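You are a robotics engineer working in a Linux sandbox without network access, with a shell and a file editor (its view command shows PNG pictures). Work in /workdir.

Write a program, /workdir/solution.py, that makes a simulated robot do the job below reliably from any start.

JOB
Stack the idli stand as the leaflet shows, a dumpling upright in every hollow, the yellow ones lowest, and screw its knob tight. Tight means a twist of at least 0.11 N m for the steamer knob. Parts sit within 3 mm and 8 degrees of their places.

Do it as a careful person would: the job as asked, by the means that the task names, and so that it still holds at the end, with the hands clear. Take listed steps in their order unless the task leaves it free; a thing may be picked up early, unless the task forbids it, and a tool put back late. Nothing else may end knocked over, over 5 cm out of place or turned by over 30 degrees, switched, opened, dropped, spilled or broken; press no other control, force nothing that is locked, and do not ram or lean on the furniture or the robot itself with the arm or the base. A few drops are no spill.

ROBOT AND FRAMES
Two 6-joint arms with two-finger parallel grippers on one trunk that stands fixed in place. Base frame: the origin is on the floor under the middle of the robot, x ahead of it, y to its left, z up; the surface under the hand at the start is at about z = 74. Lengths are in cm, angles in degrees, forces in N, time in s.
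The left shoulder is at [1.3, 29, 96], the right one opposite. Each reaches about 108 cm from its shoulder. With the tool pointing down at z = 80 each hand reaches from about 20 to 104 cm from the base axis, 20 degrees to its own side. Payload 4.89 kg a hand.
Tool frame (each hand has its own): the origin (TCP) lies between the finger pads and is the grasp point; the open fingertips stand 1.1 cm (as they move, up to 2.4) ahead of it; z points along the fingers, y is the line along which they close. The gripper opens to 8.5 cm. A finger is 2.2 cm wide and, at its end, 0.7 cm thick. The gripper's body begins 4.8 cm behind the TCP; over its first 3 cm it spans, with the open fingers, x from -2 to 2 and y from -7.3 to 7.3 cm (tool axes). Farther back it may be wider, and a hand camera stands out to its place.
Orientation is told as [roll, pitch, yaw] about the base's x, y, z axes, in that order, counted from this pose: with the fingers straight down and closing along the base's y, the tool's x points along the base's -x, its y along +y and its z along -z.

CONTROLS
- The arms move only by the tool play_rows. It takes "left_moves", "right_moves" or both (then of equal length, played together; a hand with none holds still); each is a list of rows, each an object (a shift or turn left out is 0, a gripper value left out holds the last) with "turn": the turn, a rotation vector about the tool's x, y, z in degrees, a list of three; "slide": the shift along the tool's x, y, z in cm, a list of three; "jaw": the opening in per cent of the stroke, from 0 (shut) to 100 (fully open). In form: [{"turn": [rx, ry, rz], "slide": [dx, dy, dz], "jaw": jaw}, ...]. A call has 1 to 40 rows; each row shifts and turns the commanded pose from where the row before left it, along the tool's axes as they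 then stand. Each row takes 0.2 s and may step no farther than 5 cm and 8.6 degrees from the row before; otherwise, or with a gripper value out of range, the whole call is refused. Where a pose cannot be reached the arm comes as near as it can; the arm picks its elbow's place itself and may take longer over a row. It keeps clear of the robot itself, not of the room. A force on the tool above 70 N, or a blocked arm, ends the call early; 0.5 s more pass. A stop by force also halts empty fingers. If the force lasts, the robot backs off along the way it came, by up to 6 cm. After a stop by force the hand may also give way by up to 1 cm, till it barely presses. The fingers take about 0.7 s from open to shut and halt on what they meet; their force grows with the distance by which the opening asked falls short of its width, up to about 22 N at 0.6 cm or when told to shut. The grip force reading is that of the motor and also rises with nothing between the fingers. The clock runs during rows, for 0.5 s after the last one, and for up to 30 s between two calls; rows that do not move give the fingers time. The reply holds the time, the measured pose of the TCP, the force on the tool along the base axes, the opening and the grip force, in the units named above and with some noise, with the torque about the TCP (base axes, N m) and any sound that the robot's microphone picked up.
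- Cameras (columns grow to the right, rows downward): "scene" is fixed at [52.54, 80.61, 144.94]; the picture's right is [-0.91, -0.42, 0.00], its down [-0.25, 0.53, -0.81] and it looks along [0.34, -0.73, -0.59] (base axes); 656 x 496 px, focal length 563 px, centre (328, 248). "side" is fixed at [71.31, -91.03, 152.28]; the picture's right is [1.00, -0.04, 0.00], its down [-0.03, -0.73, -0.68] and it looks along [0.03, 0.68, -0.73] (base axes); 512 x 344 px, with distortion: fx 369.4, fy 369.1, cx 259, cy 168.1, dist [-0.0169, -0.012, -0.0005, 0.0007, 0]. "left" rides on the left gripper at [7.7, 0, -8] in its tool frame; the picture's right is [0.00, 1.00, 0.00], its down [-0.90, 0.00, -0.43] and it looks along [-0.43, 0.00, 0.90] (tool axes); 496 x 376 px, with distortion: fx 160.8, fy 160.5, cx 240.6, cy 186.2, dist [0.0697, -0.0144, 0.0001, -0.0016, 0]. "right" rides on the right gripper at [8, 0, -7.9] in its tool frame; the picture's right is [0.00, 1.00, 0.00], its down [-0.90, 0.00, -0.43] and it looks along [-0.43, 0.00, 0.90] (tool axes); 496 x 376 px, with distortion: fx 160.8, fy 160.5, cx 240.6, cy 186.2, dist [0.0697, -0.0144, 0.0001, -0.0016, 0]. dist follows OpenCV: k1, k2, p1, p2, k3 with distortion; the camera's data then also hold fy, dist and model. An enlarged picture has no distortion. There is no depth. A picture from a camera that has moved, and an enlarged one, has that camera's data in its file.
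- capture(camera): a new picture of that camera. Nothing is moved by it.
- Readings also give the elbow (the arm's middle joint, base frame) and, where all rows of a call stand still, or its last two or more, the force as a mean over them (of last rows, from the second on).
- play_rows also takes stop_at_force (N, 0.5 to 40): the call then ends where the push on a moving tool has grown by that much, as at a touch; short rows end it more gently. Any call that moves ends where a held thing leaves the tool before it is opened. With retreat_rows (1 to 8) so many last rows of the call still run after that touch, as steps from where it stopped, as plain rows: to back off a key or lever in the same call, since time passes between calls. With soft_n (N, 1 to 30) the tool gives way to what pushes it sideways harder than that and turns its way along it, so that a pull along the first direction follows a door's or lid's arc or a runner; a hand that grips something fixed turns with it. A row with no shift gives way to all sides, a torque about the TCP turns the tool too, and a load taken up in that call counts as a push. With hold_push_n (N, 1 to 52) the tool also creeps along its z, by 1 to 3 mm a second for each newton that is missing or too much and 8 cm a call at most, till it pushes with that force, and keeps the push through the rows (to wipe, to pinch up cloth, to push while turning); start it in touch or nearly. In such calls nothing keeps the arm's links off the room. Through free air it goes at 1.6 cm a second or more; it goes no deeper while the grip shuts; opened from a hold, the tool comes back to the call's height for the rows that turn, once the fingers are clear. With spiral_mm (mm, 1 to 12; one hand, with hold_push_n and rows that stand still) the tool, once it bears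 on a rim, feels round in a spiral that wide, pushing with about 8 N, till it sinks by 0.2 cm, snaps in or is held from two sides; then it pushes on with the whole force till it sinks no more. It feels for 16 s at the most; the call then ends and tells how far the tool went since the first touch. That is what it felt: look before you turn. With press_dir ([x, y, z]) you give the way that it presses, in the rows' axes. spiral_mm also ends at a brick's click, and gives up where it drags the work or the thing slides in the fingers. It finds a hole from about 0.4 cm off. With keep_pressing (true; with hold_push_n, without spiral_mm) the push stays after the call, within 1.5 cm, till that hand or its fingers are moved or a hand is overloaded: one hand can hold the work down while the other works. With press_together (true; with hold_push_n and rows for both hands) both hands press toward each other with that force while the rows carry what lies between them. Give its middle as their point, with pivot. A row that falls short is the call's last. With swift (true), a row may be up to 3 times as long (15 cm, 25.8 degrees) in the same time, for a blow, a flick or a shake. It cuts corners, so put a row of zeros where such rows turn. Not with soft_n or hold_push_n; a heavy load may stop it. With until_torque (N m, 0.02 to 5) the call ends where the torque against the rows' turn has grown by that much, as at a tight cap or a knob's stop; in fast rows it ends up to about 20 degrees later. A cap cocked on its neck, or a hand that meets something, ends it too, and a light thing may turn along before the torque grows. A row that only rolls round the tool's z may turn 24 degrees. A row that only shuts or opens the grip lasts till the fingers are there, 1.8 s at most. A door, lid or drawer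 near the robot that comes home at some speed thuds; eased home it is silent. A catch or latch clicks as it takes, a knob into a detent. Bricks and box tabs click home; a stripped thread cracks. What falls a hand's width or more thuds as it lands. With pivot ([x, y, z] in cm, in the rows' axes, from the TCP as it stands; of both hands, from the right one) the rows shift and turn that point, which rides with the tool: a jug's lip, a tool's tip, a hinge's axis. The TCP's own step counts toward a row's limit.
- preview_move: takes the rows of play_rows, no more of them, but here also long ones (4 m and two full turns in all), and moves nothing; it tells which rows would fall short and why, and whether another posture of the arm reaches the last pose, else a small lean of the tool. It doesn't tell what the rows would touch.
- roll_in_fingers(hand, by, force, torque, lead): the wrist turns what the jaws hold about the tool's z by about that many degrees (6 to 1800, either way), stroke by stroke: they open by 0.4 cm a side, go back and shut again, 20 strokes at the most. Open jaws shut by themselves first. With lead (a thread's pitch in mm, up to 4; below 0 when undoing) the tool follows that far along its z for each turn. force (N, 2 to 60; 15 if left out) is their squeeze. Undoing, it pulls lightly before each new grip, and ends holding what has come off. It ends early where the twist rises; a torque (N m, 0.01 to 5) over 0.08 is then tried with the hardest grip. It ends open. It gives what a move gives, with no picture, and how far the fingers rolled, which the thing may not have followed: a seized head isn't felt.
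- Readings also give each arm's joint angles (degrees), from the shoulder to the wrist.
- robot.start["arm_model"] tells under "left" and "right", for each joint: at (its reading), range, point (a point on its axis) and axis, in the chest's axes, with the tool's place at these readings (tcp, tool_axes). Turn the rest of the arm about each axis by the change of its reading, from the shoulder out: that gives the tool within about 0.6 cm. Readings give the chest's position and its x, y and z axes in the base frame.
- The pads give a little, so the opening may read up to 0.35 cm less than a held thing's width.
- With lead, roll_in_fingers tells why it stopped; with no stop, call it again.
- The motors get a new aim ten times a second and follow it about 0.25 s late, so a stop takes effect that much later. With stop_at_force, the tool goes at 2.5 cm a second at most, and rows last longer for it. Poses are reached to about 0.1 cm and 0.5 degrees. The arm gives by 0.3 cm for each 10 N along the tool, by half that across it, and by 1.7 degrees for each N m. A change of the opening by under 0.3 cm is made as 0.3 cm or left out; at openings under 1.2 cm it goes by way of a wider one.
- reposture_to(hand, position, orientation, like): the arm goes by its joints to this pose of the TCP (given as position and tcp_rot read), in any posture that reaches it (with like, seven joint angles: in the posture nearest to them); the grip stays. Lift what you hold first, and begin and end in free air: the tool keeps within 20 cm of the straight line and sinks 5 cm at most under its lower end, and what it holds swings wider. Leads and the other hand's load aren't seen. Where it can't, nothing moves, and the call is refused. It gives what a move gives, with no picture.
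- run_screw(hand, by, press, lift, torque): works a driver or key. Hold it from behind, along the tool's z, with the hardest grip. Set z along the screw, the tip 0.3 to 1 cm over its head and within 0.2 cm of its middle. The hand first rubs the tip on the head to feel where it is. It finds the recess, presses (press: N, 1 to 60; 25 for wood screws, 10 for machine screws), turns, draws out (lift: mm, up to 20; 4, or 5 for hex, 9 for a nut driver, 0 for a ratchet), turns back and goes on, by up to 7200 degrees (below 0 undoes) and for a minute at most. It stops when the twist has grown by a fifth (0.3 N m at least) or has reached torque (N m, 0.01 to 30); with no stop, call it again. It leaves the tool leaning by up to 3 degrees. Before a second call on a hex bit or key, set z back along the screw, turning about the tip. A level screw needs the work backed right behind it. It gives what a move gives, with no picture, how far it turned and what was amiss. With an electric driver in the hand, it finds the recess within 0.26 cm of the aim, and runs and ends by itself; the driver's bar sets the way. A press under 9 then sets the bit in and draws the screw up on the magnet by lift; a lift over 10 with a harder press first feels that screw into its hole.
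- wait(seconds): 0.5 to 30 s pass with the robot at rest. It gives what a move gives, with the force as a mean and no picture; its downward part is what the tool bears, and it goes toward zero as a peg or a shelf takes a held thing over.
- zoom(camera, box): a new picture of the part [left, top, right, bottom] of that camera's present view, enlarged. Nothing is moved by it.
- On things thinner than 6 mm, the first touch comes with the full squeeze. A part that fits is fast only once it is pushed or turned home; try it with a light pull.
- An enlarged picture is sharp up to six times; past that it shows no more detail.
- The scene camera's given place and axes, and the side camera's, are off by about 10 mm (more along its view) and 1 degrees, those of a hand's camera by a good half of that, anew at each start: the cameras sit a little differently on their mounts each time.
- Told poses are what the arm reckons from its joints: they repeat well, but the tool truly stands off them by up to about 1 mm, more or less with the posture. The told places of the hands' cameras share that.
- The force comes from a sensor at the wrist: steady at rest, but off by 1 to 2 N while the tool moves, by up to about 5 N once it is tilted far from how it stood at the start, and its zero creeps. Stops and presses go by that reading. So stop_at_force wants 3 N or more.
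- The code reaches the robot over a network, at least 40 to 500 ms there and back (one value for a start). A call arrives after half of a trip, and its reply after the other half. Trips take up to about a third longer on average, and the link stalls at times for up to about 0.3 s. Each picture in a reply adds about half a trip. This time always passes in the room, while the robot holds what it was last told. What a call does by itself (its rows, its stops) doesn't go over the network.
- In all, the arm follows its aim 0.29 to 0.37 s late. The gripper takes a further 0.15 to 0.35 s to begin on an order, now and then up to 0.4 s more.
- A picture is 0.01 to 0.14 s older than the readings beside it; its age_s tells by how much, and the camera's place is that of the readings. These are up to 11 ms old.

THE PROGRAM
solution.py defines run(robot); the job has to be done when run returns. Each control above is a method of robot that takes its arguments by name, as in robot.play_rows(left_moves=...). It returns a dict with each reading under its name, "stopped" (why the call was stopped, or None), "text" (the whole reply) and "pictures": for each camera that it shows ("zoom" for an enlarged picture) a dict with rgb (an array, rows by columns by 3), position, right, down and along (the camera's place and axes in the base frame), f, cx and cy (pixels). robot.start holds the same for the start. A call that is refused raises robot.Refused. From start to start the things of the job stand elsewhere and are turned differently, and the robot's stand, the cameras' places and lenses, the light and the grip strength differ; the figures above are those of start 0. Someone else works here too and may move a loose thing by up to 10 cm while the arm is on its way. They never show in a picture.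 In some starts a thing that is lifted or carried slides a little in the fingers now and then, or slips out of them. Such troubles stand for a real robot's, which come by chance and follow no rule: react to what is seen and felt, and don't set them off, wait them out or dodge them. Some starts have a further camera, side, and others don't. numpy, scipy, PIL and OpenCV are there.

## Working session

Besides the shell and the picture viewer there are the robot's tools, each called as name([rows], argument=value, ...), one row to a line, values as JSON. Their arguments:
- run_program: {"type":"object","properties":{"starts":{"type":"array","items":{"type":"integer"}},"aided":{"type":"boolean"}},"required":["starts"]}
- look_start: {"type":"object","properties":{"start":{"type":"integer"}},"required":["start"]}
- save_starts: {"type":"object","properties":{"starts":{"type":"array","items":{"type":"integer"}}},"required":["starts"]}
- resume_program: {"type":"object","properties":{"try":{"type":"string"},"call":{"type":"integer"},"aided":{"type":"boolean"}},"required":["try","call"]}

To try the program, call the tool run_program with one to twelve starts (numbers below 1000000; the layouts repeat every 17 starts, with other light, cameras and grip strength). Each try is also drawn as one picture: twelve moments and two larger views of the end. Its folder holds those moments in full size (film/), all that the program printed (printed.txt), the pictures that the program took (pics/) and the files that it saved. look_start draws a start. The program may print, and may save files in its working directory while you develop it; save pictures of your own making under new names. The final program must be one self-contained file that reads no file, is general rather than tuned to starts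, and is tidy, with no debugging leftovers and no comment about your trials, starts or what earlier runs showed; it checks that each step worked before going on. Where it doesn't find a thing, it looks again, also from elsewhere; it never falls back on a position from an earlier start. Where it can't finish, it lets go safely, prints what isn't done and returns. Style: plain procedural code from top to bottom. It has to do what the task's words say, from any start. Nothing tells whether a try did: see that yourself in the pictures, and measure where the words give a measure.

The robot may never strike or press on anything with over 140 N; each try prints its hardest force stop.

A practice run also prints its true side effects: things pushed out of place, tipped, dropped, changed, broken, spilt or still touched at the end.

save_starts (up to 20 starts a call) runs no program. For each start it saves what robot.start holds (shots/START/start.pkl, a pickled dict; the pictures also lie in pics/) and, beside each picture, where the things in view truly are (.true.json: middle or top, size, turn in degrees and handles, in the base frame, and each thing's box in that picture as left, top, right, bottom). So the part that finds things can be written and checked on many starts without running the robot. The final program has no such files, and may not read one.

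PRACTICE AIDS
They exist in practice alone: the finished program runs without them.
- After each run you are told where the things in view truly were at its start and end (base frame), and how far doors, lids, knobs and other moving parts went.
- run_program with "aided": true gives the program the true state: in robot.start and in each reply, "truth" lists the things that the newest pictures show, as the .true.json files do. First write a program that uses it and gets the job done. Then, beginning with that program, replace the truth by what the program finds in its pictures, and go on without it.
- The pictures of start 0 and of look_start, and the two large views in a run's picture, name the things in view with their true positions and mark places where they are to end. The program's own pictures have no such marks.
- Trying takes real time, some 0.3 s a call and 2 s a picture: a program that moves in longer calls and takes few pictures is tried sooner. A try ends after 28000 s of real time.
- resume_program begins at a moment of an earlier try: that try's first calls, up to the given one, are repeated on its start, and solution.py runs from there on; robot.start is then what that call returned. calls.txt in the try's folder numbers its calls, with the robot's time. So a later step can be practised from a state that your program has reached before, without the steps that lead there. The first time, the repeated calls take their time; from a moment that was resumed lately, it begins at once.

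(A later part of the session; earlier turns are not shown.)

```bash
cd /workdir; cat src/80_rims.py
```

```text
# ---------------------------------------------------------------- plates

def rim_pose(middle, way, side, lean):
    """The pose that grips a level plate's rim at a bearing from its middle, the camera to one side or the other."""
    grip = middle + (PLATE_RADIUS - 0.125) * heading(way) + RIM_GRIP_HEIGHT * UP
    return tool_pose(grip, -side * lean, 0, way - 90 * side, (0, 0, fingertip(0.5) - 0.58))


def strain(hand, pose):
    """How hard a pose is for an arm; infinite if it is out of reach."""
    stretch, twist, _, _ = posture(hand, pose)
    return 6 * max(0, stretch - 75) + max(0, abs(twist) - 140) if reachable(hand, pose) else np.inf


def rim_grips(hand, plate, thing):
    """The pose to take a plate and the plate's yaw on the stand, such that there is room at both ends. Or None.

    A gripped plate may settle at any lean to the fingers, so the stand has to be in reach for the least and the most.
    """
    low, high = (at_height(S["foot"]["at"], height) for height in (S["stack"] + DECK_THICKNESS, ROD_HEIGHT + 2.5))
    yaw, home, choices = bearing(plate[:3, 0]), bearing(S["shoulder"][hand] - low), []
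    finals = S["tiers"][-1]["yaw"] + np.arange(0, 360, 90) if S["tiers"] else yaw + np.arange(0, 360, 30)
    for side, final, corner in itertools.product((1, -1), finals, np.arange(0, 360, 22.5)):
        if abs(wrap(final + corner - home)) < 80:
            pose = rim_pose(plate[:3, 3], yaw + corner, side, RIM_LEAN)
            cost = strain(hand, pose) + max(strain(hand, rim_pose(high, final + corner, side, lean)) for lean in (3, 29))
            cost += abs(wrap(final + corner - home)) / 2 + abs(wrap(final - yaw)) / 4
            choices += [(cost, pose, side, final, corner)] if cost < np.inf else []
    for enough in (0.8, 0.3):
        for _, pose, side, final, corner in sorted(choices, key=lambda choice: choice[0]):
            ends = [rim_pose(low, final + corner, side, lean) for lean in (3, 29)]
            if min(clearance(hand, end, 2.0, "rod") for end in ends) > 0.3 and room_for(hand, pose, 2.0, thing) > enough:
                return pose, final
    return None


def take_plate():
    """Picks up a plate by its rim. Returns the hand and the plate's yaw on the stand."""
    thing, _ = find("plate")
    for hand in sorted(HANDS, key=lambda hand: span(S["shoulder"][hand], thing["at"]) - (10 if hand == "left" else 0)):
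        middle = at_height(thing["at"], DECK_HEIGHT)
        view = go_and_see(hand, middle, at_height(middle, 34), PLATE_RADIUS + 1)
        plate = view and plate_pose(view, frame(middle), 2.0)
        if plate is None:
            continue
        plate = frame(onto_plane(view, project(view, plate[:3, 3]), middle), bearing(plate[:3, 0]) * UP)
        grip = rim_grips(hand, plate, thing)
        trace(view, "plate", plate[:3, 3], bearing(plate[:3, 0]), grip and grip[1])
        if grip is not None:
            break
    else:
        raise Failed("a plate cannot be gripped")
    pose, yaw = grip
    travel(hand, pose @ frame((0, 0, -3.0)), opening=2.0)
    view = look(hand, plate[:3, 3], PLATE_RADIUS)
    seen = plate_pose(view, plate, 0.8, turns=[-3, 0, 3])
    trace(view, "before grip", None if seen is None else seen[:3, 3] - plate[:3, 3])
    if seen is None:
        raise Failed("the plate has moved")
    touch_free(hand, shifted(pose, seen[:3, 3] - plate[:3, 3]))
    set_jaw(hand, 0.0)
    S["held"][hand] = {"shape": "plate", "pose": np.linalg.inv(pose_of(hand)) @ seen, "from": seen}
    drop_from_list(thing)
    lift(hand, 3.5, 1.0)
    plate_in_hand(hand)
    return hand, yaw


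def plate_in_hand(hand):
    """Sees anew how the held plate lies in the fingers, and returns its pose."""
    check_grip(hand)
    held, tips = S["held"][hand]["pose"], np.array([0, 0, fingertip(0.5)])
    view = look(hand, apply(pose_of(hand), held[:3, 3]), PLATE_RADIUS)
    for rolls, turns in (([0], [0]), (range(-12, 13, 3), range(-9, 10, 3))):
        seen, score = track_plate(view, [view["tool"] @ frame(tips, (hinge, roll, 0)) @ frame(-tips) @ held @ frame(turn=turn * UP)
                                         for hinge in range(-30, 31, 2) for roll in rolls for turn in turns])
        change = np.linalg.inv(view["tool"] @ held) @ seen
        trace(view, "in hand", score, change[:3, 3], turn_of(change), opening_of(hand), reading(hand, "grasp_force"))
        if score > 0.48:
            S["held"][hand]["pose"] = held = np.linalg.inv(view["tool"]) @ seen
            S["load"][hand] = apply(held, [PLATE_RADIUS * ring / 6 * heading(way) - DECK_HEIGHT * UP
                                           for ring in range(1, 7) for way in range(0, 360, 60 // ring)])
            return seen
    raise Failed("the plate is not seen in the hand")


def holding(hand, place, yaw):
    """The pose of the tool that has the held plate level at a place."""
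    return frame(place, yaw * UP) @ np.linalg.inv(S["held"][hand]["pose"])


def put_plate_back(hand):
    """Lays the held plate down where it was taken from."""
    plate = S["held"][hand]["from"]
    carry(hand, holding(hand, plate[:3, 3] + 3 * UP, bearing(plate[:3, 0])), 1.7)
    plate_in_hand(hand)
    follow(hand, [holding(hand, plate[:3, 3], bearing(plate[:3, 0]))], 0.5, stop_at_force=6.0)
    let_go(hand, 2.0, -3.5 * S["aim"][hand][:3, 2])


def centre_plate(hand, tip, yaw):
    """Brings the held plate's hole over the rod's tip, as the other hand's camera sees both."""
    hover = tip + 1.0 * UP
    carry(hand, holding(hand, hover + 2 * UP, yaw), 1.7)
    plate_in_hand(hand)
    move(hand, [holding(hand, hover, yaw)], 1.0)
    for _ in range(4):
        plate = pose_of(hand) @ S["held"][hand]["pose"]
        view = look(other_hand(hand), plate[:3, 3], PLATE_RADIUS - 1)
        shifts = itertools.product(np.arange(-0.6, 0.7, 0.15), np.arange(-0.6, 0.7, 0.15), [0])
        seen, score = track_plate(view, [shifted(plate, shift) for shift in shifts], 0.05)
        hole = onto_plane(view, project(view, seen[:3, 3]), plate[:3, 3])
        trace(view, "watch", score, hole - tip, seen[2, 3] - plate[2, 3], turn_of(np.linalg.inv(plate) @ seen))
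        if score < 0.4:
            raise Failed("the plate is not seen over the rod")
        if span(hole, tip) < 0.04:
            return
        move(hand, [shifted(S["aim"][hand], (tip - hole) * [1, 1, 0])])


def thread_plate():
    """Threads a plate on the rod while the other hand watches from above, and lets it down on the stack."""
    hand, yaw = take_plate()
    for _ in range(4):
        hover = holding(hand, at_height(S["foot"]["at"], ROD_HEIGHT + 2.5), yaw)
        over_stand(other_hand(hand), ROD_HEIGHT + 27, [hover, raised(hover), S["aim"][hand]])
        if span(holding(hand, S["foot"]["at"], yaw)[:3, 3], hover[:3, 3]) > 1.5:
            park(other_hand(hand))
            continue
        tip = see_tip(other_hand(hand))
        centre_plate(hand, tip, yaw)
        stopped = follow(hand, [shifted(S["aim"][hand], -2.7 * UP)], 0.3, stop_at_force=4.0)
        if not stopped and plate_in_hand(hand)[2, 3] < tip[2] - 0.9:
            break
        lift(hand, 4.0, 1.0)
        carry(hand, shifted(hover, 13 * heading(bearing(hover[:3, 3] - tip))), 1.7)
    else:
        raise Failed("the plate did not go on the rod")
    park(other_hand(hand))
    deck = at_height(plate_in_hand(hand)[:3, 3], S["stack"] + DECK_THICKNESS + 0.05)
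    follow(hand, [holding(hand, deck + 2.5 * UP, yaw), holding(hand, deck, yaw)], 0.5, stop_at_force=6.0)
    trace(None, "plate down", plate_in_hand(hand)[:3, 3] - deck)
    let_go(hand, 2.0, -3.5 * S["aim"][hand][:3, 2])


def top_plate(view, deck, yaws):
    """The pose of the plate that lies on the stand at a height, or None."""
    middle = at_height(S["foot"]["at"], deck)
    shifts = list(itertools.product((-0.25, 0, 0.25), (-0.25, 0, 0.25), [0]))
    seen, score = track_plate(view, [frame(middle + shift, yaw * UP) for yaw in yaws for shift in shifts], 0.02)
    trace(view, "top plate", score, seen[:3, 3] - middle, bearing(seen[:3, 0]), tilt_of(seen[:3, 2]))
    if score < 0.4 or abs(seen[2, 3] - middle[2]) > 1.0:
        return None
    return shifted(seen, onto_plane(view, project(view, seen[:3, 3]), middle) - seen[:3, 3])


def plate_is_on():
    """Whether a new plate lies on the stack. Notes it as a tier."""
    hand, deck = hands_for(S["foot"]["at"])[0], S["stack"] + DECK_THICKNESS
    middle = at_height(S["foot"]["at"], deck)
    view = go_and_see(hand, middle, at_height(middle, ROD_HEIGHT + 22), PLATE_RADIUS + 1)
    plate = view and top_plate(view, deck, range(0, 90, 2))
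    if plate is None:
        return False
    S["tiers"].append({"deck": deck, "yaw": bearing(plate[:3, 0]), "filled": []})
    S["stack"] = deck
    return True


# ---------------------------------------------------------------- dumplings

def see_top_plate(hand):
    """A picture of the top plate from where the hand is, and that plate's pose."""
    tier = S["tiers"][-1]
    for turns in (range(-6, 7, 2), range(-44, 45, 2)):
        view = look(hand, at_height(S["foot"]["at"], tier["deck"]), PLATE_RADIUS)
        plate = top_plate(view, tier["deck"], tier["yaw"] + np.array(turns))
        if plate is not None:
            tier["yaw"], S["foot"]["at"] = bearing(plate[:3, 0]), plate[:3, 3]
            return view, plate
        see_stand(hand)
    raise Failed("the plate on the stand is not seen")


def seat(plate, index, shape):
    """Where the middle of a dumpling lies that sits in a hollow of a plate."""
    return apply(plate, HOLLOW_OFFSET * heading(45 + 90 * index) + (WAIST[shape] - HOLLOW_DEPTH) * UP)


def release_in_hollow(hand, index):
    """Lowers the held dumpling from above into a hollow, lets it go and draws the hand up."""
    held = S["held"][hand]
    _, plate = see_top_plate(hand)
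    check_grip(hand)
    pose = shifted(S["aim"][hand], seat(plate, index, held["shape"]) + RELEASE_HEIGHT * UP - apply(pose_of(hand), held["point"]))
    move(hand, [shifted(pose, 1.5 * UP)], 1.5)
    if not follow(hand, [pose], 0.4, stop_at_force=3.5):
        follow(hand, [pose])
    let_go(hand, SOFT_GRIP + 0.45, 3.5 * UP)
    move(hand, [shifted(S["aim"][hand], 3 * UP)], opening=STROKE)


def camera_over(point, radius):
    """The hand whose camera looks down on a point of the stand. One goes there if none is."""
    for hand in HANDS:
        if span((pose_of(hand) @ mount_of(hand))[:3, 3], point) < 2 and in_sight(hand, pose_of(hand), point, radius):
            return hand
    for hand in hands_for(point):
        pose = viewpoint(hand, point, at_height(point, ROD_HEIGHT + 18), radius)
        if pose is not None:
            travel(hand, pose, opening=STROKE)
            return hand
    raise Failed("no hand can look down on the stand")


def in_hollow(hand, kind, index):
    """The upright dumpling that a hand's camera sees in a hollow from where it is, and how far off the middle. Or None."""
    middle = seat(see_top_plate(hand)[1], index, kind)
    view = look(hand, middle, 3.6)
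    seen, score = silhouette(view, kind, middle, UP, 0.8)
    seen = onto_plane(view, project(view, seen), middle)
    if kind == "round":
        upright = score > 0.55 and sample(hues(view["rgb"])["yellow"].astype(np.uint8), project(view, seen)[None, None]).all()
    else:
        tip, star = pleats(view, seen + TIP_OVER_WAIST * UP, 0.3)
        upright = score > 0.35 and star > 0.22
        trace(None, "star", star, tip - seen)
    trace(view, "set", middle, seen - middle, score, upright)
    return ({"kind": kind, "shape": kind, "axis": UP, "at": seen}, span(seen, middle)) if upright else None


def lift_from_hollow(hand, thing, index):
    """Takes hold of a dumpling that sits off its hollow's middle, with a finger on either side of the way it is off."""
    off, opening = unit((thing["at"] - hollow(index)) * [1, 1, 0]), SOFT_GRIP + 0.55
    poses = all_round(thing["at"] + RELEASE_HEIGHT * UP, LEAN, GRIP_POINT[thing["shape"]])
    for askew in (0.35, 0.7, 1.1):
        pose = best_pose(hand, [pose for pose in poses if abs(pose[:3, 1] @ off) < askew], opening, "hollow", least=0.0)
        if pose is not None:
            break
    else:
        raise Failed("there is no room to grip a dumpling in its hollow")
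    travel(hand, shifted(pose, 3.5 * UP), opening=opening)
    found = in_hollow(hand, thing["kind"], index)
    pose = shifted(pose, (found[0] if found else thing)["at"] - thing["at"])
    move(hand, [shifted(pose, 2 * UP)])
    if follow(hand, [pose], 0.3, stop_at_force=3.0):
        lift(hand, 0.1)
    grasp(hand, found[0] if found else thing)
    lift(hand, 4.5, 1.5)


def set_dumpling(kind, index):
    """Fetches a dumpling and sets it into a hollow of the top plate."""
    hand = fetch(kind, kind, (LEAN, 50), hollow(index), "hollow")
    held, place = S["held"][hand], hollow(index) + (WAIST[kind] + RELEASE_HEIGHT) * UP
    pose = best_pose(hand, all_round(place, held["pitch"], held["point"]), SOFT_GRIP + 0.45, "hollow", least=0.0)
    if pose is None:
        raise Failed("there is no room to set a dumpling into its hollow")
    carry(hand, shifted(pose, 4 * UP))
    release_in_hollow(hand, index)


def dumpling_is_in(kind, index):
    """Whether a dumpling sits upright in a hollow. Sets it anew while it is off the middle, and notes it."""
    hand = camera_over(hollow(index), 3.6)
    for allowed in (0.2, 0.22, 0.25, np.inf):
        found = in_hollow(hand, kind, index)
        if found is None:
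            return False
        if found[1] < allowed:
            S["tiers"][-1]["filled"].append(index)
            return True
        lift_from_hollow(hand, found[0], index)
        release_in_hollow(hand, index)


# ---------------------------------------------------------------- the knob

def push(hand, force, rows=({},) * 5, **options):
    """Plays rows while the tool pushes ahead with a force."""
    note(hand, S["robot"].play_rows(**{hand + "_moves": list(rows)}, hold_push_n=force, **options))


def feel_down(hand, pose):
    """Lowers the held knob from a pose till it bears on something. Returns the tool's height there."""
    move(hand, [shifted(S["aim"][hand], UP * max(0.0, pose[2, 3] + 0.3 - S["aim"][hand][2, 3])), shifted(pose, 0.3 * UP)], 1.5)
    move(hand, [pose])
    follow(hand, [shifted(pose, -1.5 * UP)], 0.15, stop_at_force=3.5)
    push(hand, 5)
    trace(None, "feel", pose_of(hand)[:3, 3] - pose[:3, 3], reading(hand, "force"))
    return pose_of(hand)[2, 3]


def roll_knob(hand, by):
    """Rolls the knob along its thread. True if it has become hard to turn."""
    stopped = note(hand, S["robot"].roll_in_fingers(hand=hand, by=by, force=20, torque=0.15, lead=LEAD * np.sign(by)))
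    trace(None, "roll", S["reply"]["text"].split("fingers rolled")[-1].replace("\n", " "), pose_of(hand)[:3, 3])
    return stopped


def start_knob():
    """Sets the knob on the rod, makes sure that it sinks over the tip, and gives it its first turns."""
    hand = fetch("knob", "knob", (0,), at_height(S["foot"]["at"], ROD_HEIGHT - 3), "rod")
    point = S["held"][hand]["point"]
    for _ in range(3):
        poses = all_round(at_height(S["foot"]["at"], ROD_HEIGHT + WAIST["knob"] + 1.5), 0, point + [3.5, 0, 0])
        carry(hand, min(poses, key=lambda pose: strain(hand, pose) + strain(hand, pose @ frame((3.5, 0, 0))) + abs(posture(hand, pose)[1]) / 9))
        check_grip(hand)
        if see_stand(hand):
            break
    else:
        raise Failed("the stand was not found")
    tip, middle = see_tip(hand), apply(pose_of(hand), point)
    view = look(hand, middle, 3.0)
    seen, score = silhouette(view, "knob", middle, UP, 0.8)
    trace(view, "held knob", (seen - middle) @ pose_of(hand)[:3, :3], score, point)
    if score < 0.3 or np.linalg.norm(seen - middle) > 0.35:
        raise Failed("the knob does not sit straight in the fingers")
    pose = shifted(S["aim"][hand], tip + (WAIST["knob"] + 0.5) * UP - middle)
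    on_tip = feel_down(hand, pose @ frame((0, 0.6, 0)))
    if feel_down(hand, pose) > on_tip - 0.15:
        push(hand, 8, spiral_mm=3)
        trace(None, "spiral", pose_of(hand)[:3, 3] - pose[:3, 3], reading(hand, "force"))
        if pose_of(hand)[2, 3] > on_tip - 0.15:
            raise Failed("the knob did not go on the rod")
    roll_knob(hand, 600)
    let_go(hand, WIDTH["knob"] + 1.7, 3.5 * UP)


def knob_height():
    """How far the knob stands above the top spacer, seen at a slant. None if it is not on the rod."""
    hand = hands_for(S["foot"]["at"])[0]
    middle = at_height(S["foot"]["at"], S["stack"] + WAIST["knob"])
    eye = middle + 20 * heading(bearing(S["shoulder"][hand] - middle)) + 18 * UP
    if go_and_see(hand, middle, eye, PLATE_RADIUS, pitches=(-15, -30, 0)) is None:
        raise Failed("the knob cannot be seen from the side")
    middle = at_height(see_top_plate(hand)[1][:3, 3], S["stack"] + WAIST["knob"])
    view = look(hand, middle, 3.4)
    seen, score = silhouette(view, "knob", middle + 0.3 * UP, UP, 0.7)
    seen = onto_plane(view, project(view, seen), middle, heading(bearing(eye - middle)))
    trace(view, "knob height", seen - middle, score)
    return seen[2] - middle[2] if score > 0.45 else None


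def knob_is_on():
    return knob_height() is not None


def tighten_knob():
    """Screws the knob down. For the last twist the hand presses on it, so that the stand does not turn along."""
    hand = hands_for(S["foot"]["at"])[0]
    over_stand(hand)
    middle = at_height(S["foot"]["at"], S["stack"] + 0.4 + WAIST["knob"])
    pose = min(all_round(middle, 0, GRIP_POINT["knob"]), key=lambda pose: abs(posture(hand, pose)[1]))
    travel(hand, shifted(pose, 2.5 * UP), opening=WIDTH["knob"] + 1.7)
    view = look(hand, middle, 3.4)
    seen, score = silhouette(view, "knob", middle, UP, 0.9)
    trace(view, "knob there", (seen - middle) @ pose[:3, :3], score)
    if score < 0.35 or np.linalg.norm(seen - middle) > 0.6:
        raise Failed("the knob is not on the rod")
    touch_free(hand, pose)
    if S["attempt"]:
        roll_knob(hand, -270)
    S["twist"] = 0.0
    if any(roll_knob(hand, 900) for _ in range(4)):
        if posture(hand, pose_of(hand))[1] < -40:
            move(hand, [S["aim"][hand] @ frame(turn=-90 * UP)])
        rest = reading(hand, "torque")[2]
        set_jaw(hand, 0.0)
        push(hand, 12)
        for _ in range(10):
            push(hand, 12, [{"turn": [0, 0, 2.5]}] * 3)
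            S["twist"] = reading(hand, "torque")[2] - rest
            trace(None, "twist", S["twist"], rest, reading(hand, "force"))
            if S["twist"] > FINAL_TWIST:
                break
    let_go(hand, WIDTH["knob"] + 1.7, 4 * UP)


def knob_is_tight():
    height = knob_height() if S.get("twist", 0.0) > FINAL_TWIST else None
    return height is not None and height < 0.35
```

```bash
cd /workdir; tail -45 runs/035_start34/log.txt | cut -c1-260; grep -n "FAILED" runs/035_start34/log.txt | cut -c1-200; cat /tmp/b3.py | head -60
```

```text
411 c1088 t1963 carry [ 6  6  6  6  6  6  6  9 11 13 13 13 15 16 17 18 18 18 18 18 18 19 19 20 20]
412 c1090 t1970 stand [ 0.04 -0.07  0.  ] 0.64
413 c1091 t1970 tip [-0.06  0.02  0.  ] 0.55
414 c1092 t1970 spacer held [0.58 0.57 0.58 0.54 0.44] [-0.   -0.06  0.  ]
416 c1095 t1972 REPLY play_rows stopped in row 6 (right hand): the force on the tool changed by as muc [] [(1.99, 29.6, [1.9, -0.3, 1.0]), (8.52, 0.1, [-0.6, 1.1, -0.1])]
417 c1096 t1974 REPLY play_rows stopped in row 2 (right hand): it sank and bears again, or is held fro [] [(1.99, 29.8, [1.8, -0.8, 1.5]), (8.52, 0.1, [-0.9, 0.9, -0.2])]
418 c1096 t1979 spiral time_s: 1978.6
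left_position: [47.97, 54.01, 102.08]
left_tcp_rot: [0.3, 0.1, 107.7]
left_force: [-0.9, 0.9, -0.2]
left_mean force: [-0.81, 1.03, -0.25]
left_torque: [-0.15, -0.16, 0.01]
left_opening: 8.52
left_grasp_force: 0.1
left_joint angles: [-33.8, -7.7, 0.0, 115.2, 107.2, 90.0, 73.9]
left_elb
419 c1099 t1983 over 3
420 c1101 t1985 stand [-0.08  0.02  0.  ] 0.97
421 c1103 t1987 spacer on 0.69 0.59
422 c1103 t1987 CHECKPOINT spacer_4
423 c1109 t1998 rests [ 91.45 -37.78  75.68] [(0.81, 'knob', 0, 1.8), (0.65, 'knob', 180, 1.8), (0.57, 'knob', 180, 0.8)]
425 c1111 t2003 sight knob [0.03 0.03 0.  ] 0.69
426 c1115 t2009 squeeze 2.81 29.9
427 c1116 t2011 carry [ 6  6  6  6  6  6  6  6  6  6  6  6  6  6  6  6  6  6  6  6  6  7  8  8  9 13 17 18 18 18 18 18 18 19 19 20 20 20]
428 c1119 t2021 stand [0.02 0.06 0.  ] 0.78
429 c1120 t2021 tip [ 0.05 -0.05  0.  ] 0.66
430 c1121 t2021 held knob [0.   0.09 0.01] 0.45 [-0.01  0.    1.71]
431 c1124 t2025 REPLY play_rows stopped in row 6 (right hand): the force on the tool changed by as muc [] [(2.81, 30.5, [-0.1, 0.4, 0.5]), (8.52, 0.0, [-0.4, 1.1, -0.3])]
432 c1125 t2028 feel [ 0.01  0.01 -0.44] [-0.2  0.3  4. ]
433 c1128 t2031 REPLY play_rows stopped in row 7 (right hand): the force on the tool changed by as muc [] [(2.81, 29.8, [-0.2, 0.9, -0.2]), (8.52, 0.1, [-0.3, 0.9, -0.4])]
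434 c1129 t2035 feel [-0.07 -0.02 -0.84] [-3.9 -0.6  4. ]
435 c1130 t2086 roll : 600.0 strokes: 5 [86.65 -7.24 92.91]
436 c1135 t2091 top plate 0.63 [ 0.05 -0.06 -0.03] -0.62 0.26
437 c1136 t2091 knob height [ 0.01 -0.02  0.41] 0.81
438 c1136 t2091 CHECKPOINT knob
439 c1136 t2091 over 3
440 c1138 t2096 stand [-0.03 -0.03  0.  ] 0.97
441 c1140 t2100 knob there [-0.05  0.01 -0.03] 0.68
442 c1143 t2167 roll : 900.0 strokes: 7 [86.67 -7.26 92.68]
443 c1144 t2167 REPLY roll_in_fingers the twist at the wrist rose to the torque asked for [] [(4.2, 0.0, [-0.2, 1.0, -0.3]), (8.52, 0.0, [-0.7, 1.4, 0.2])]
444 c1144 t2219 roll : 636.0 strokes: 6 stopped: the twist at the wrist rose to the torque asked for [86.67 -7.24 92.5 ]
445 c1148 t2228 twist 0.26 -0.04 [-1.  -1.1 12. ]
446 c1153 t2233 top plate 0.63 [ 0.06  0.05 -0.01] -0.70 0.20
447 c1154 t2233 knob height [ 0.02 -0.04  0.02] 0.79
448 c1154 t2233 CHECKPOINT tightening
53:63 c170 t328 FAILED dumpling 2 of plate 1 the right hand does not hold its part
73:89 c247 t462 FAILED dumpling 3 of plate 1 the right hand does not hold its part
83:102 c296 t553 FAILED dumpling 3 of plate 1 the right hand does not hold its part
103:128 c374 t688 FAILED dumpling 4 of plate 1 the right hand does not hold its part
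113:141 c423 t771 FAILED dumpling 4 of plate 1 the right hand does not hold its part
123:154 c472 t855 FAILED dumpling 4 of plate 1 the right hand does not hold its part
213:267 c738 t1351 FAILED dumpling 4 of plate 2 a thing is no longer where it was seen
248:307 c837 t1532 FAILED plate 3 the left hand was stopped in row 19 (left hand): the held thing left the tool; the commanded pose is now the measured one
282:344 c927 t1680 FAILED dumpling 1 of plate 3 the plate on the stand is not seen
exec(open('/workdir/dev/off.py').read())
import time
ex=pickle.load(open('/tmp/exams.pkl','rb'))
axes = [UP, -UP] + [unit(heading(way) + rise * UP) for way in range(0, 360, 90) for rise in (0.6, -0.6)]
t0=time.time()
for e in ex:
    if e['mis']>0.032 or (e['kind']=='pointed' and e['base']<0.5) or (e['tilt']<1 and e['mis']<0.02 and e['n']%3): continue
    V=[load(f) for f in e['views']]; g=V[0]['args'][0]; k=e['kind']; eyes=np.array([v['camera'][:3,3] for v in V])
    f=fit_shape(k,V,[g]*len(V),[UP]); g=meeting(eyes,unit(f[2]-eyes))
    f=fit_shape(k,V,[g]*len(V),axes); m=meeting(eyes,unit(f[2]-eyes))
    print('%s/%d %.0f %d %.2f -> %.0f %d %.2f'%(e['run'][:3]+e['run'][9:],e['n'],e['mis']*1000,e['tilt'],e['base'],f[0]*1000,tilt_of(f[1]),m[2]-74-depth_below(k,f[1])),sorted({(round(x[0]*1000),round(tilt_of(x[1]))) for x in S['dbg'] if x[1]@f[1]<0.9})[:2])
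print(time.time()-t0)
```

```bash
cd /workdir; for s in 31 53 57; do echo == $s; grep -E "FAILED|squeeze|held dumpling|fit |put down|CHECK" runs/035_start$s/log.txt | cut -c1-170 | head -60; done
```

```text
== 31
1 c47 t98 CHECKPOINT finding_the_parts
5 c50 t109 CHECKPOINT room_for_the_stand
13 c74 t164 squeeze 1.96 44.9
22 c89 t190 CHECKPOINT spacer_1
26 c91 t193 CHECKPOINT room_for_the_plates
42 c123 t263 CHECKPOINT plate_1
46 c131 t280 fit round 0.020 0.47 [67.54  0.94 75.32] -0.02 [(0.025, 48)]
48 c138 t297 squeeze 3.56 0.4
49 c140 t298 held dumpling [67.52  0.79 78.26] [-0.01  0.08 -0.01] 0.62 0.61 3.56
52 c144 t317 held dumpling [84.88  1.17 82.22] [0.04 0.1  0.03] 0.65 0.25 3.56
55 c153 t331 CHECKPOINT d1p1
59 c161 t348 fit round 0.016 0.40 [ 97.   -11.88  75.38] 0.04 [(0.022, 51)]
61 c168 t365 squeeze 3.52 0.0
62 c170 t367 held dumpling [ 97.13 -12.05  78.33] [0.01 0.1  0.01] 0.56 0.42 3.52
65 c173 t372 held dumpling [78.91 -7.29 82.32] [ 0.02 -0.    0.02] 0.64 0.25 3.52
68 c182 t385 CHECKPOINT d2p1
72 c190 t404 fit round 0.030 178.94 [ 65.15 -18.12  76.33] 0.67 [(0.031, 39)]
74 c197 t421 squeeze 3.56 0.6
75 c199 t422 held dumpling [ 65.3  -18.09  79.23] [0.05 0.08 0.04] 0.55 0.45 3.56
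77 c204 t436 put down -45.00 84.17 [66.   10.   73.98]
81 c216 t468 fit round 0.018 69.34 [66.07  0.84 75.79] 0.02 [(0.028, 120)]
83 c224 t489 squeeze 3.56 0.2
84 c226 t491 held dumpling [66.07  0.64 78.87] [0.32 0.21 0.26] 0.30 0.61 3.52
85 c226 t491 FAILED dumpling 3 of plate 1 the right hand does not hold its part
87 c233 t508 put down -44.19 3.65 [66.   10.   73.98]
94 c266 t573 fit round 0.012 107.86 [64.17  4.1  75.72] -0.06 [(0.023, 74)]
96 c273 t587 squeeze 3.47 0.5
97 c275 t589 held dumpling [64.08  3.97 78.69] [0.03 0.22 0.02] 0.57 0.25 3.45
99 c280 t604 put down 50.00 13.29 [66.   10.   73.98]
103 c289 t627 fit round 0.013 0.28 [66.1  10.39 75.38] 0.04 [(0.025, 48)]
105 c296 t643 squeeze 3.47 0.6
106 c298 t644 held dumpling [66.07 10.33 78.26] [-0.01 -0.03 -0.  ] 0.59 0.62 3.47
107 c298 t644 FAILED dumpling 3 of plate 1 the left hand does not hold its part
109 c305 t655 put down 39.70 0.08 [66.   12.   73.98]
116 c338 t720 fit round 0.016 0.11 [66.07 12.06 75.35] 0.02 [(0.025, 52)]
118 c345 t736 squeeze 3.52 0.6
119 c347 t738 held dumpling [66.11 12.06 78.37] [-0.   -0.03  0.  ] 0.61 0.67 3.52
120 c347 t738 FAILED dumpling 3 of plate 1 the left hand does not hold its part
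122 c354 t748 put down 39.70 0.15 [68.   14.   73.98]
129 c387 t813 fit round 0.014 0.43 [68.01 14.   75.36] 0.03 [(0.025, 48)]
131 c394 t828 squeeze 3.45 0.6
132 c396 t830 held dumpling [67.93 13.97 78.32] [ 0.02 -0.02  0.02] 0.60 0.69 3.45
133 c396 t830 FAILED dumpling 3 of plate 1 the left hand does not hold its part
135 c403 t841 put down 39.80 0.08 [70.   16.   73.98]
142 c436 t906 fit round 0.016 0.15 [70.05 15.97 75.4 ] 0.07 [(0.026, 134)]
144 c443 t921 squeeze 3.45 0.7
145 c445 t922 held dumpling [69.97 15.76 78.38] [0.03 0.03 0.03] 0.59 0.60 3.45
146 c445 t922 FAILED dumpling 3 of plate 1 the left hand does not hold its part
148 c452 t933 put down 39.90 0.31 [70.   16.   73.98]
155 c485 t998 fit round 0.015 0.33 [70.04 16.11 75.35] 0.02 [(0.026, 176)]
157 c492 t1013 squeeze 3.47 1.0
158 c494 t1015 held dumpling [70.01 16.07 78.36] [0.02 0.01 0.02] 0.58 0.61 3.45
159 c494 t1015 FAILED dumpling 3 of plate 1 the left hand does not hold its part
161 c501 t1026 put down 40.30 0.31 [70.   16.   73.98]
== 53
1 c46 t84 CHECKPOINT finding_the_parts
5 c49 t95 CHECKPOINT room_for_the_stand
11 c68 t133 squeeze 1.83 28.7
20 c84 t164 CHECKPOINT spacer_1
24 c86 t166 CHECKPOINT room_for_the_plates
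40 c118 t225 CHECKPOINT plate_1
44 c126 t242 fit round 0.015 1.15 [96.4   4.44 75.4 ] 0.06 [(0.023, 179)]
46 c134 t260 squeeze 3.51 0.1
47 c136 t262 held dumpling [96.31  4.58 78.24] [-0.   -0.08 -0.  ] 0.58 0.52 3.51
49 c141 t273 put down 20.00 0.00 [74.   28.   73.97]
53 c149 t287 fit round 0.015 0.47 [73.93 27.96 75.3 ] -0.03 [(0.026, 50)]
55 c156 t300 squeeze 3.51 0.5
56 c158 t302 held dumpling [73.87 27.98 78.35] [ 0.06 -0.03  0.06] 0.59 0.74 3.51
57 c158 t302 FAILED dumpling 1 of plate 1 the left hand does not hold its part
59 c165 t310 put down 39.80 0.08 [74.   28.   73.97]
66 c199 t372 FAILED dumpling 1 of plate 1 a dumpling is not where it was seen
73 c236 t440 fit round 0.013 0.48 [62.66  5.09 75.38] 0.05 [(0.025, 176)]
75 c243 t456 squeeze 3.44 0.3
76 c245 t458 held dumpling [62.57  5.08 78.26] [0.03 0.06 0.02] 0.58 0.60 3.44
77 c245 t458 FAILED dumpling 1 of plate 1 the right hand does not hold its part
79 c252 t469 put down 40.20 0.08 [66.   20.   73.97]
86 c286 t532 fit round 0.015 0.49 [65.96 20.01 75.27] -0.06 [(0.025, 47)]
88 c293 t545 squeeze 3.44 0.9
89 c295 t547 held dumpling [65.92 20.12 78.37] [0.02 0.09 0.02] 0.58 0.45 3.44
92 c299 t558 held dumpling [87.21 11.46 82.21] [-0.12 -0.15 -0.11] 0.62 0.25 3.44
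95 c308 t569 CHECKPOINT d1p1
99 c316 t583 fit round 0.014 0.42 [74.02 27.89 75.31] -0.02 [(0.025, 50)]
101 c323 t596 squeeze 3.56 0.3
102 c325 t598 held dumpling [73.97 27.92 78.4 ] [ 0.   -0.06 -0.  ] 0.59 0.76 3.56
103 c325 t598 FAILED dumpling 2 of plate 1 the left hand does not hold its part
105 c332 t607 put down 40.30 0.08 [74.   28.   73.97]
112 c365 t662 fit round 0.013 0.73 [74.   28.02 75.32] -0.01 [(0.025, 52)]
114 c372 t675 squeeze 3.44 0.6
115 c374 t677 held dumpling [73.93 28.   78.34] [ 0.01 -0.03  0.01] 0.56 0.77 3.44
116 c374 t677 FAILED dumpling 2 of plate 1 the left hand does not hold its part
118 c381 t686 put down 40.20 0.08 [74.   28.   73.97]
125 c414 t741 fit round 0.014 0.53 [74.12 27.94 75.31] -0.02 [(0.025, 50)]
127 c421 t755 squeeze 3.44 0.7
128 c423 t756 held dumpling [74.18 27.88 78.26] [0. 0. 0.] 0.58 0.79 3.44
129 c423 t756 FAILED dumpling 2 of plate 1 the left hand does not hold its part
131 c430 t765 put down 40.30 0.15 [74.   28.   73.97]
138 c463 t820 fit round 0.014 0.50 [74.07 28.08 75.32] -0.01 [(0.025, 49)]
140 c470 t834 squeeze 3.44 0.0
141 c472 t835 held dumpling [73.97 28.01 78.37] [ 0.01 -0.03  0.01] 0.57 0.77 3.44
142 c472 t835 FAILED dumpling 2 of plate 1 the left hand does not hold its part
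144 c479 t844 put down 40.30 0.15 [74.   28.   73.97]
151 c512 t898 fit round 0.014 0.37 [73.97 27.99 75.29] -0.04 [(0.026, 49)]
153 c519 t911 squeeze 3.44 0.2
154 c521 t913 held dumpling [73.98 27.95 78.36] [ 0. -0. -0.] 0.57 0.76 3.44
155 c521 t913 FAILED dumpling 2 of plate 1 the left hand does not hold its part
157 c528 t922 put down 40.10 0.23 [74.   28.   73.97]
164 c561 t976 fit round 0.015 0.44 [74.02 28.02 75.31] -0.02 [(0.025, 50)]
166 c568 t989 squeeze 3.44 0.4
167 c570 t991 held dumpling [74.04 28.   78.22] [ 0.02 -0.02  0.01] 0.56 0.77 3.44
168 c570 t991 FAILED dumpling 2 of plate 1 the left hand does not hold its part
170 c577 t1000 put down 39.80 0.15 [74.   28.   73.97]
== 57
1 c47 t93 CHECKPOINT finding_the_parts
8 c63 t137 squeeze 1.82 31.8
10 c69 t151 put down 24.70 0.00 [76.   44.   73.93]
17 c85 t188 squeeze 2.01 32.2
19 c91 t202 put down 24.60 0.00 [66.   44.   73.93]
30 c108 t237 CHECKPOINT room_for_the_stand
38 c133 t291 squeeze 1.82 31.6
47 c149 t327 CHECKPOINT spacer_1
51 c151 t330 CHECKPOINT room_for_the_plates
67 c183 t396 CHECKPOINT plate_1
71 c191 t412 fit round 0.022 0.30 [ 89.54 -25.19  75.28] -0.01 [(0.028, 50)]
73 c198 t429 squeeze 3.57 0.0
74 c200 t431 held dumpling [ 89.56 -25.28  78.3 ] [-0.02  0.02 -0.02] 0.55 0.55 3.57
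77 c204 t450 held dumpling [90.36 -5.16 82.19] [0.02 0.12 0.02] 0.64 0.25 3.57
80 c213 t464 CHECKPOINT d1p1
84 c221 t482 fit round 0.018 156.59 [ 72.64 -22.18  75.51] -0.16 [(0.028, 7)]
86 c228 t498 squeeze 3.53 0.4
87 c230 t500 held dumpling [ 72.65 -22.26  78.57] [-0.36 -0.2  -0.3 ] 0.27 0.90 3.53
88 c230 t500 FAILED dumpling 2 of plate 1 the right hand does not hold its part
90 c237 t516 put down -45.00 61.80 [66.    4.   73.93]
97 c270 t579 fit round 0.016 156.54 [ 72.29 -22.55  75.45] -0.23 [(0.022, 140)]
99 c277 t594 squeeze 3.53 0.1
100 c279 t596 held dumpling [ 72.32 -22.45  78.58] [-0.04  0.33 -0.01] 0.27 0.79 3.53
101 c279 t596 FAILED dumpling 2 of plate 1 the right hand does not hold its part
103 c286 t612 put down -45.00 63.39 [68.    4.   73.93]
110 c319 t675 fit round 0.019 156.90 [ 72.22 -22.3   75.46] -0.22 [(0.024, 139)]
112 c326 t692 squeeze 3.46 0.0
113 c328 t693 held dumpling [ 72.22 -22.33  78.47] [-0.14  0.88 -0.04] 0.09 0.25 3.38
114 c328 t693 FAILED dumpling 2 of plate 1 the right hand does not hold its part
116 c335 t709 put down -45.00 63.81 [68.    4.   73.93]
123 c368 t773 fit round 0.014 156.53 [ 73.66 -22.04  75.45] -0.22 [(0.029, 14)]
124 c368 t773 FAILED dumpling 2 of plate 1 there is no room to grip a round
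131 c403 t839 fit round 0.022 0.63 [ 94.85 -33.58  75.28] -0.01 [(0.027, 53)]
133 c410 t854 squeeze 3.46 0.6
134 c412 t855 held dumpling [ 94.84 -33.53  78.33] [-0.    0.18  0.01] 0.54 0.29 3.46
136 c417 t865 put down 10.10 0.00 [ 90.   -46.    73.93]
140 c425 t881 fit round 0.022 0.41 [ 90.07 -46.02  75.35] 0.06 [(0.029, 49)]
142 c432 t897 squeeze 3.46 0.0
143 c434 t898 held dumpling [ 90.11 -46.15  78.25] [-0.01 -0.   -0.01] 0.54 0.50 3.46
146 c437 t905 held dumpling [ 82.75 -12.7   82.23] [ 0.02 -0.01  0.02] 0.58 0.25 3.46
149 c446 t918 CHECKPOINT d2p1
153 c454 t936 fit round 0.018 0.25 [ 73.26 -67.2   75.25] -0.03 [(0.027, 48)]
155 c461 t951 squeeze 3.53 0.3
156 c463 t952 held dumpling [ 73.27 -67.11  78.22] [ 0.04 -0.02  0.03] 0.57 0.34 3.53
159 c467 t968 held dumpling [82.52 -5.25 81.97] [-0.07  0.17 -0.05] 0.62 0.25 3.53
162 c476 t981 CHECKPOINT d3p1
166 c484 t998 fit round 0.015 156.49 [ 73.61 -22.01  75.59] -0.08 [(0.026, 17)]
167 c484 t998 FAILED dumpling 4 of plate 1 there is no room to grip a round
174 c518 t1065 fit round 0.013 156.68 [ 73.63 -22.07  75.46] -0.22 [(0.025, 14)]
175 c518 t1065 FAILED dumpling 4 of plate 1 there is no room to grip a round
182 c552 t1132 fit round 0.014 156.80 [ 73.61 -22.06  75.52] -0.15 [(0.027, 13)]
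183 c552 t1132 FAILED dumpling 4 of plate 1 there is no room to grip a round
190 c586 t1198 fit round 0.013 157.08 [ 73.64 -22.06  75.53] -0.14 [(0.026, 14)]
191 c586 t1198 FAILED dumpling 4 of plate 1 there is no room to grip a round
198 c620 t1263 fit round 0.016 156.93 [ 73.6  -22.04  75.6 ] -0.07 [(0.027, 14)]
199 c620 t1263 FAILED dumpling 4 of plate 1 there is no room to grip a round
206 c654 t1329 fit round 0.014 157.08 [ 73.64 -22.09  75.54] -0.13 [(0.026, 15)]
207 c654 t1329 FAILED dumpling 4 of plate 1 there is no room to grip a round
```

```bash
cd /workdir; cat dev/show.py; cat dev/off.py; ls runs/035_start57 | grep -E "^v(08[1-9]|09[4-9]|10[0-2]|10[7-9]|11[0-4])"; python3 dev/show.py 035_start57 4 0.8 v081 v082 v083 v085 v087 v098 v100 v111 v113; sed -n 80,116p runs/035_start57/log.txt | cut -c1-200
```

```text
exec(open('/workdir/dev/off.py').read())
# usage: show.py RUN cols scale pattern...
run=sys.argv[1]; cols=int(sys.argv[2]); sc=float(sys.argv[3]); ims=[]
fs=sorted({f for p in sys.argv[4:] for f in glob.glob('/workdir/runs/%s/v%s.pkl'%(run,p))})
for f in fs:
    im=cv2.resize(bgr(load(f)),None,fx=sc,fy=sc,interpolation=cv2.INTER_AREA); cv2.putText(im,(f.split('/')[-2][4:].replace('start','') +' ' if '*' in run else '')+os.path.basename(f)[1:-4],(2,12),0,0.42,(0,255,0)); ims.append(im)
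mont(ims,cols)
import glob,pickle,sys,json,os
_src=''.join(open(f).read() for f in sorted(glob.glob('/workdir/src/*.py')))
exec(compile(_src,'src','exec'))
drift=checkpoint=trace=save_quiet=lambda *a:None
np.set_printoptions(precision=2,suppress=True,linewidth=200)
S.update(table=74.0,things=[],tiers=[],stack=1.2,load={h:np.zeros((0,3)) for h in HANDS},shoulder={'left':np.array([1.3,29,96]),'right':np.array([1.3,-29,96])})
def load(f):
    v=pickle.load(open(f,'rb')); v['raw']=cv2.imdecode(v['png'],1)[:,:,::-1]; v['rgb']=(v['raw']/v.get('white',1)).astype(np.float32); v['free']=free_of_hand(v); return v
def bgr(v): return np.ascontiguousarray(np.clip(v['rgb'],0,255).astype(np.uint8)[:,:,::-1])
def mont(ims,cols,out='/tmp/v0.png',sc=1):
    h=max(i.shape[0] for i in ims);w=max(i.shape[1] for i in ims)
    ims=[cv2.copyMakeBorder(i,0,h-i.shape[0],0,w-i.shape[1],0) for i in ims]
    while len(ims)%cols: ims.append(ims[0]*0)
    m=np.vstack([np.hstack(ims[i:i+cols]) for i in range(0,len(ims),cols)])
    if sc!=1: m=cv2.resize(m,None,fx=sc,fy=sc,interpolation=cv2.INTER_AREA if sc<1 else cv2.INTER_CUBIC)
    cv2.imwrite(out,m)
def lastrun(): return sorted(glob.glob('/workdir/runs/*'),key=os.path.getmtime)[-1]
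STARTS=(17,18,19,20,21,22,23,24,27,28,29,30)
def cload(st,name):
    v=load('/workdir/runs/009_start%d/%s.pkl'%(st,name)); err,w=pickle.load(open('/workdir/dev/cal.pkl','rb'))[st,v['hand']]
    v['camera']=v['told']@err; v['rgb']=v['rgb']/w.astype(np.float32); v['free']=free_of_hand(v); return v
def truth(st): return pickle.load(open('/workdir/runs/009_start%d/truth.pkl'%st,'rb'))
v081_exam_round.pkl
v082_exam_round.pkl
v083_exam_round.pkl
v085_sight.pkl
v087_held_dumpling.pkl
v094_exam_round.pkl
v095_exam_round.pkl
v096_exam_round.pkl
v098_sight.pkl
v100_held_dumpling.pkl
v107_exam_round.pkl
v108_exam_round.pkl
v109_exam_round.pkl
v111_sight.pkl
v113_held_dumpling.pkl
91 c259 t557 stock [('fo', [87, -9]), ('pl', [92, 14]), ('pl', [77, 30]), ('kn', [89, -35]), ('ro', [95, -34]), ('po', [96, -57]), ('po', [96, -39]), ('po', [82, -60]), ('po', [80, -38]), ('po', [61, 
92 c261 t562 top plate 0.78 [-0.08  0.11 -0.01] 1.43 0.33
93 c262 t562 set [ 82.85 -12.58  77.61] [-0.03 -0.53  0.  ] 0.25 False
97 c270 t579 fit round 0.016 156.54 [ 72.29 -22.55  75.45] -0.23 [(0.022, 140)]
98 c272 t587 sight round [ 0.06 -0.01  0.  ] 0.91
99 c277 t594 squeeze 3.53 0.1
100 c279 t596 held dumpling [ 72.32 -22.45  78.58] [-0.04  0.33 -0.01] 0.27 0.79 3.53
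101 c279 t596 FAILED dumpling 2 of plate 1 the right hand does not hold its part
102 c281 t599 carry [ 5  5  6  8  9 10 10 10 10 10  9  9  9  9  6  6  6  6  6  6  6  6  6  6  6  6  5  5  5]
103 c286 t612 put down -45.00 63.39 [68.    4.   73.93]
104 c308 t653 stock [('fo', [86, -9]), ('pl', [92, 14]), ('pl', [77, 30]), ('kn', [89, -35]), ('ro', [95, -34]), ('po', [96, -57]), ('po', [96, -39]), ('po', [82, -60]), ('po', [80, -38]), ('po', [61,
105 c310 t658 top plate 0.77 [ 0.03 -0.01  0.02] 1.39 0.43
106 c311 t658 set [ 82.88 -12.58  77.62] [-0.03 -0.54  0.  ] 0.25 False
110 c319 t675 fit round 0.019 156.90 [ 72.22 -22.3   75.46] -0.22 [(0.024, 139)]
111 c321 t683 sight round [0.06 0.01 0.  ] 0.93
112 c326 t692 squeeze 3.46 0.0
113 c328 t693 held dumpling [ 72.22 -22.33  78.47] [-0.14  0.88 -0.04] 0.09 0.25 3.38
114 c328 t693 FAILED dumpling 2 of plate 1 the right hand does not hold its part
115 c330 t696 carry [ 5  5  7  8 10 10 10 10 10 10  9  9  9  8  6  6  6  6  6  6  6  6  6  6  6  6  5  5  5]
116 c335 t709 put down -45.00 63.81 [68.    4.   73.93]
117 c357 t752 stock [('fo', [86, -9]), ('pl', [92, 14]), ('pl', [77, 30]), ('kn', [89, -35]), ('ro', [95, -34]), ('po', [96, -57]), ('po', [96, -39]), ('po', [82, -60]), ('po', [80, -38]), ('po', [61,
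118 c359 t756 top plate 0.78 [-0.   -0.03  0.02] 1.38 0.56
119 c360 t756 set [ 82.88 -12.61  77.63] [-0.04 -0.52  0.  ] 0.26 False
123 c368 t773 fit round 0.014 156.53 [ 73.66 -22.04  75.45] -0.22 [(0.029, 14)]
124 c368 t773 FAILED dumpling 2 of plate 1 there is no room to grip a round
125 c392 t816 stock [('fo', [86, -9]), ('pl', [92, 14]), ('pl', [77, 30]), ('kn', [89, -35]), ('ro', [95, -34]), ('po', [96, -57]), ('po', [96, -39]), ('po', [82, -60]), ('po', [80, -38]), ('po', [61,
126 c394 t821 top plate 0.77 [-0.03 -0.01 -0.04] 1.43 0.13
127 c395 t821 set [ 82.85 -12.63  77.59] [-0.42 -0.34  0.  ] 0.26 False
131 c403 t839 fit round 0.022 0.63 [ 94.85 -33.58  75.28] -0.01 [(0.027, 53)]
132 c405 t846 sight round [-0.05  0.05  0.  ] 0.94
133 c410 t854 squeeze 3.46 0.6
134 c412 t855 held dumpling [ 94.84 -33.53  78.33] [-0.    0.18  0.01] 0.54 0.29 3.46
135 c412 t855 carry [6 9 9 9 9 6 5 5]
136 c417 t865 put down 10.10 0.00 [ 90.   -46.    73.93]
140 c425 t881 fit round 0.022 0.41 [ 90.07 -46.02  75.35] 0.06 [(0.029, 49)]
141 c427 t888 sight round [0.11 0.   0.  ] 0.93
142 c432 t897 squeeze 3.46 0.0Traceback (most recent call last):
  File "/workdir/dev/show.py", line 7, in <module>
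    mont(ims,cols)
    ~~~~^^^^^^^^^^
  File "<string>", line 11, in mont
ValueError: max() iterable argument is empty
```

```bash
cd /workdir; python3 dev/show.py 035_start57 3 0.8 '081*' '082*' '083*' '085*' '087*' '100*' '108*' '111*' '113*'
```

```text
(no output)
```

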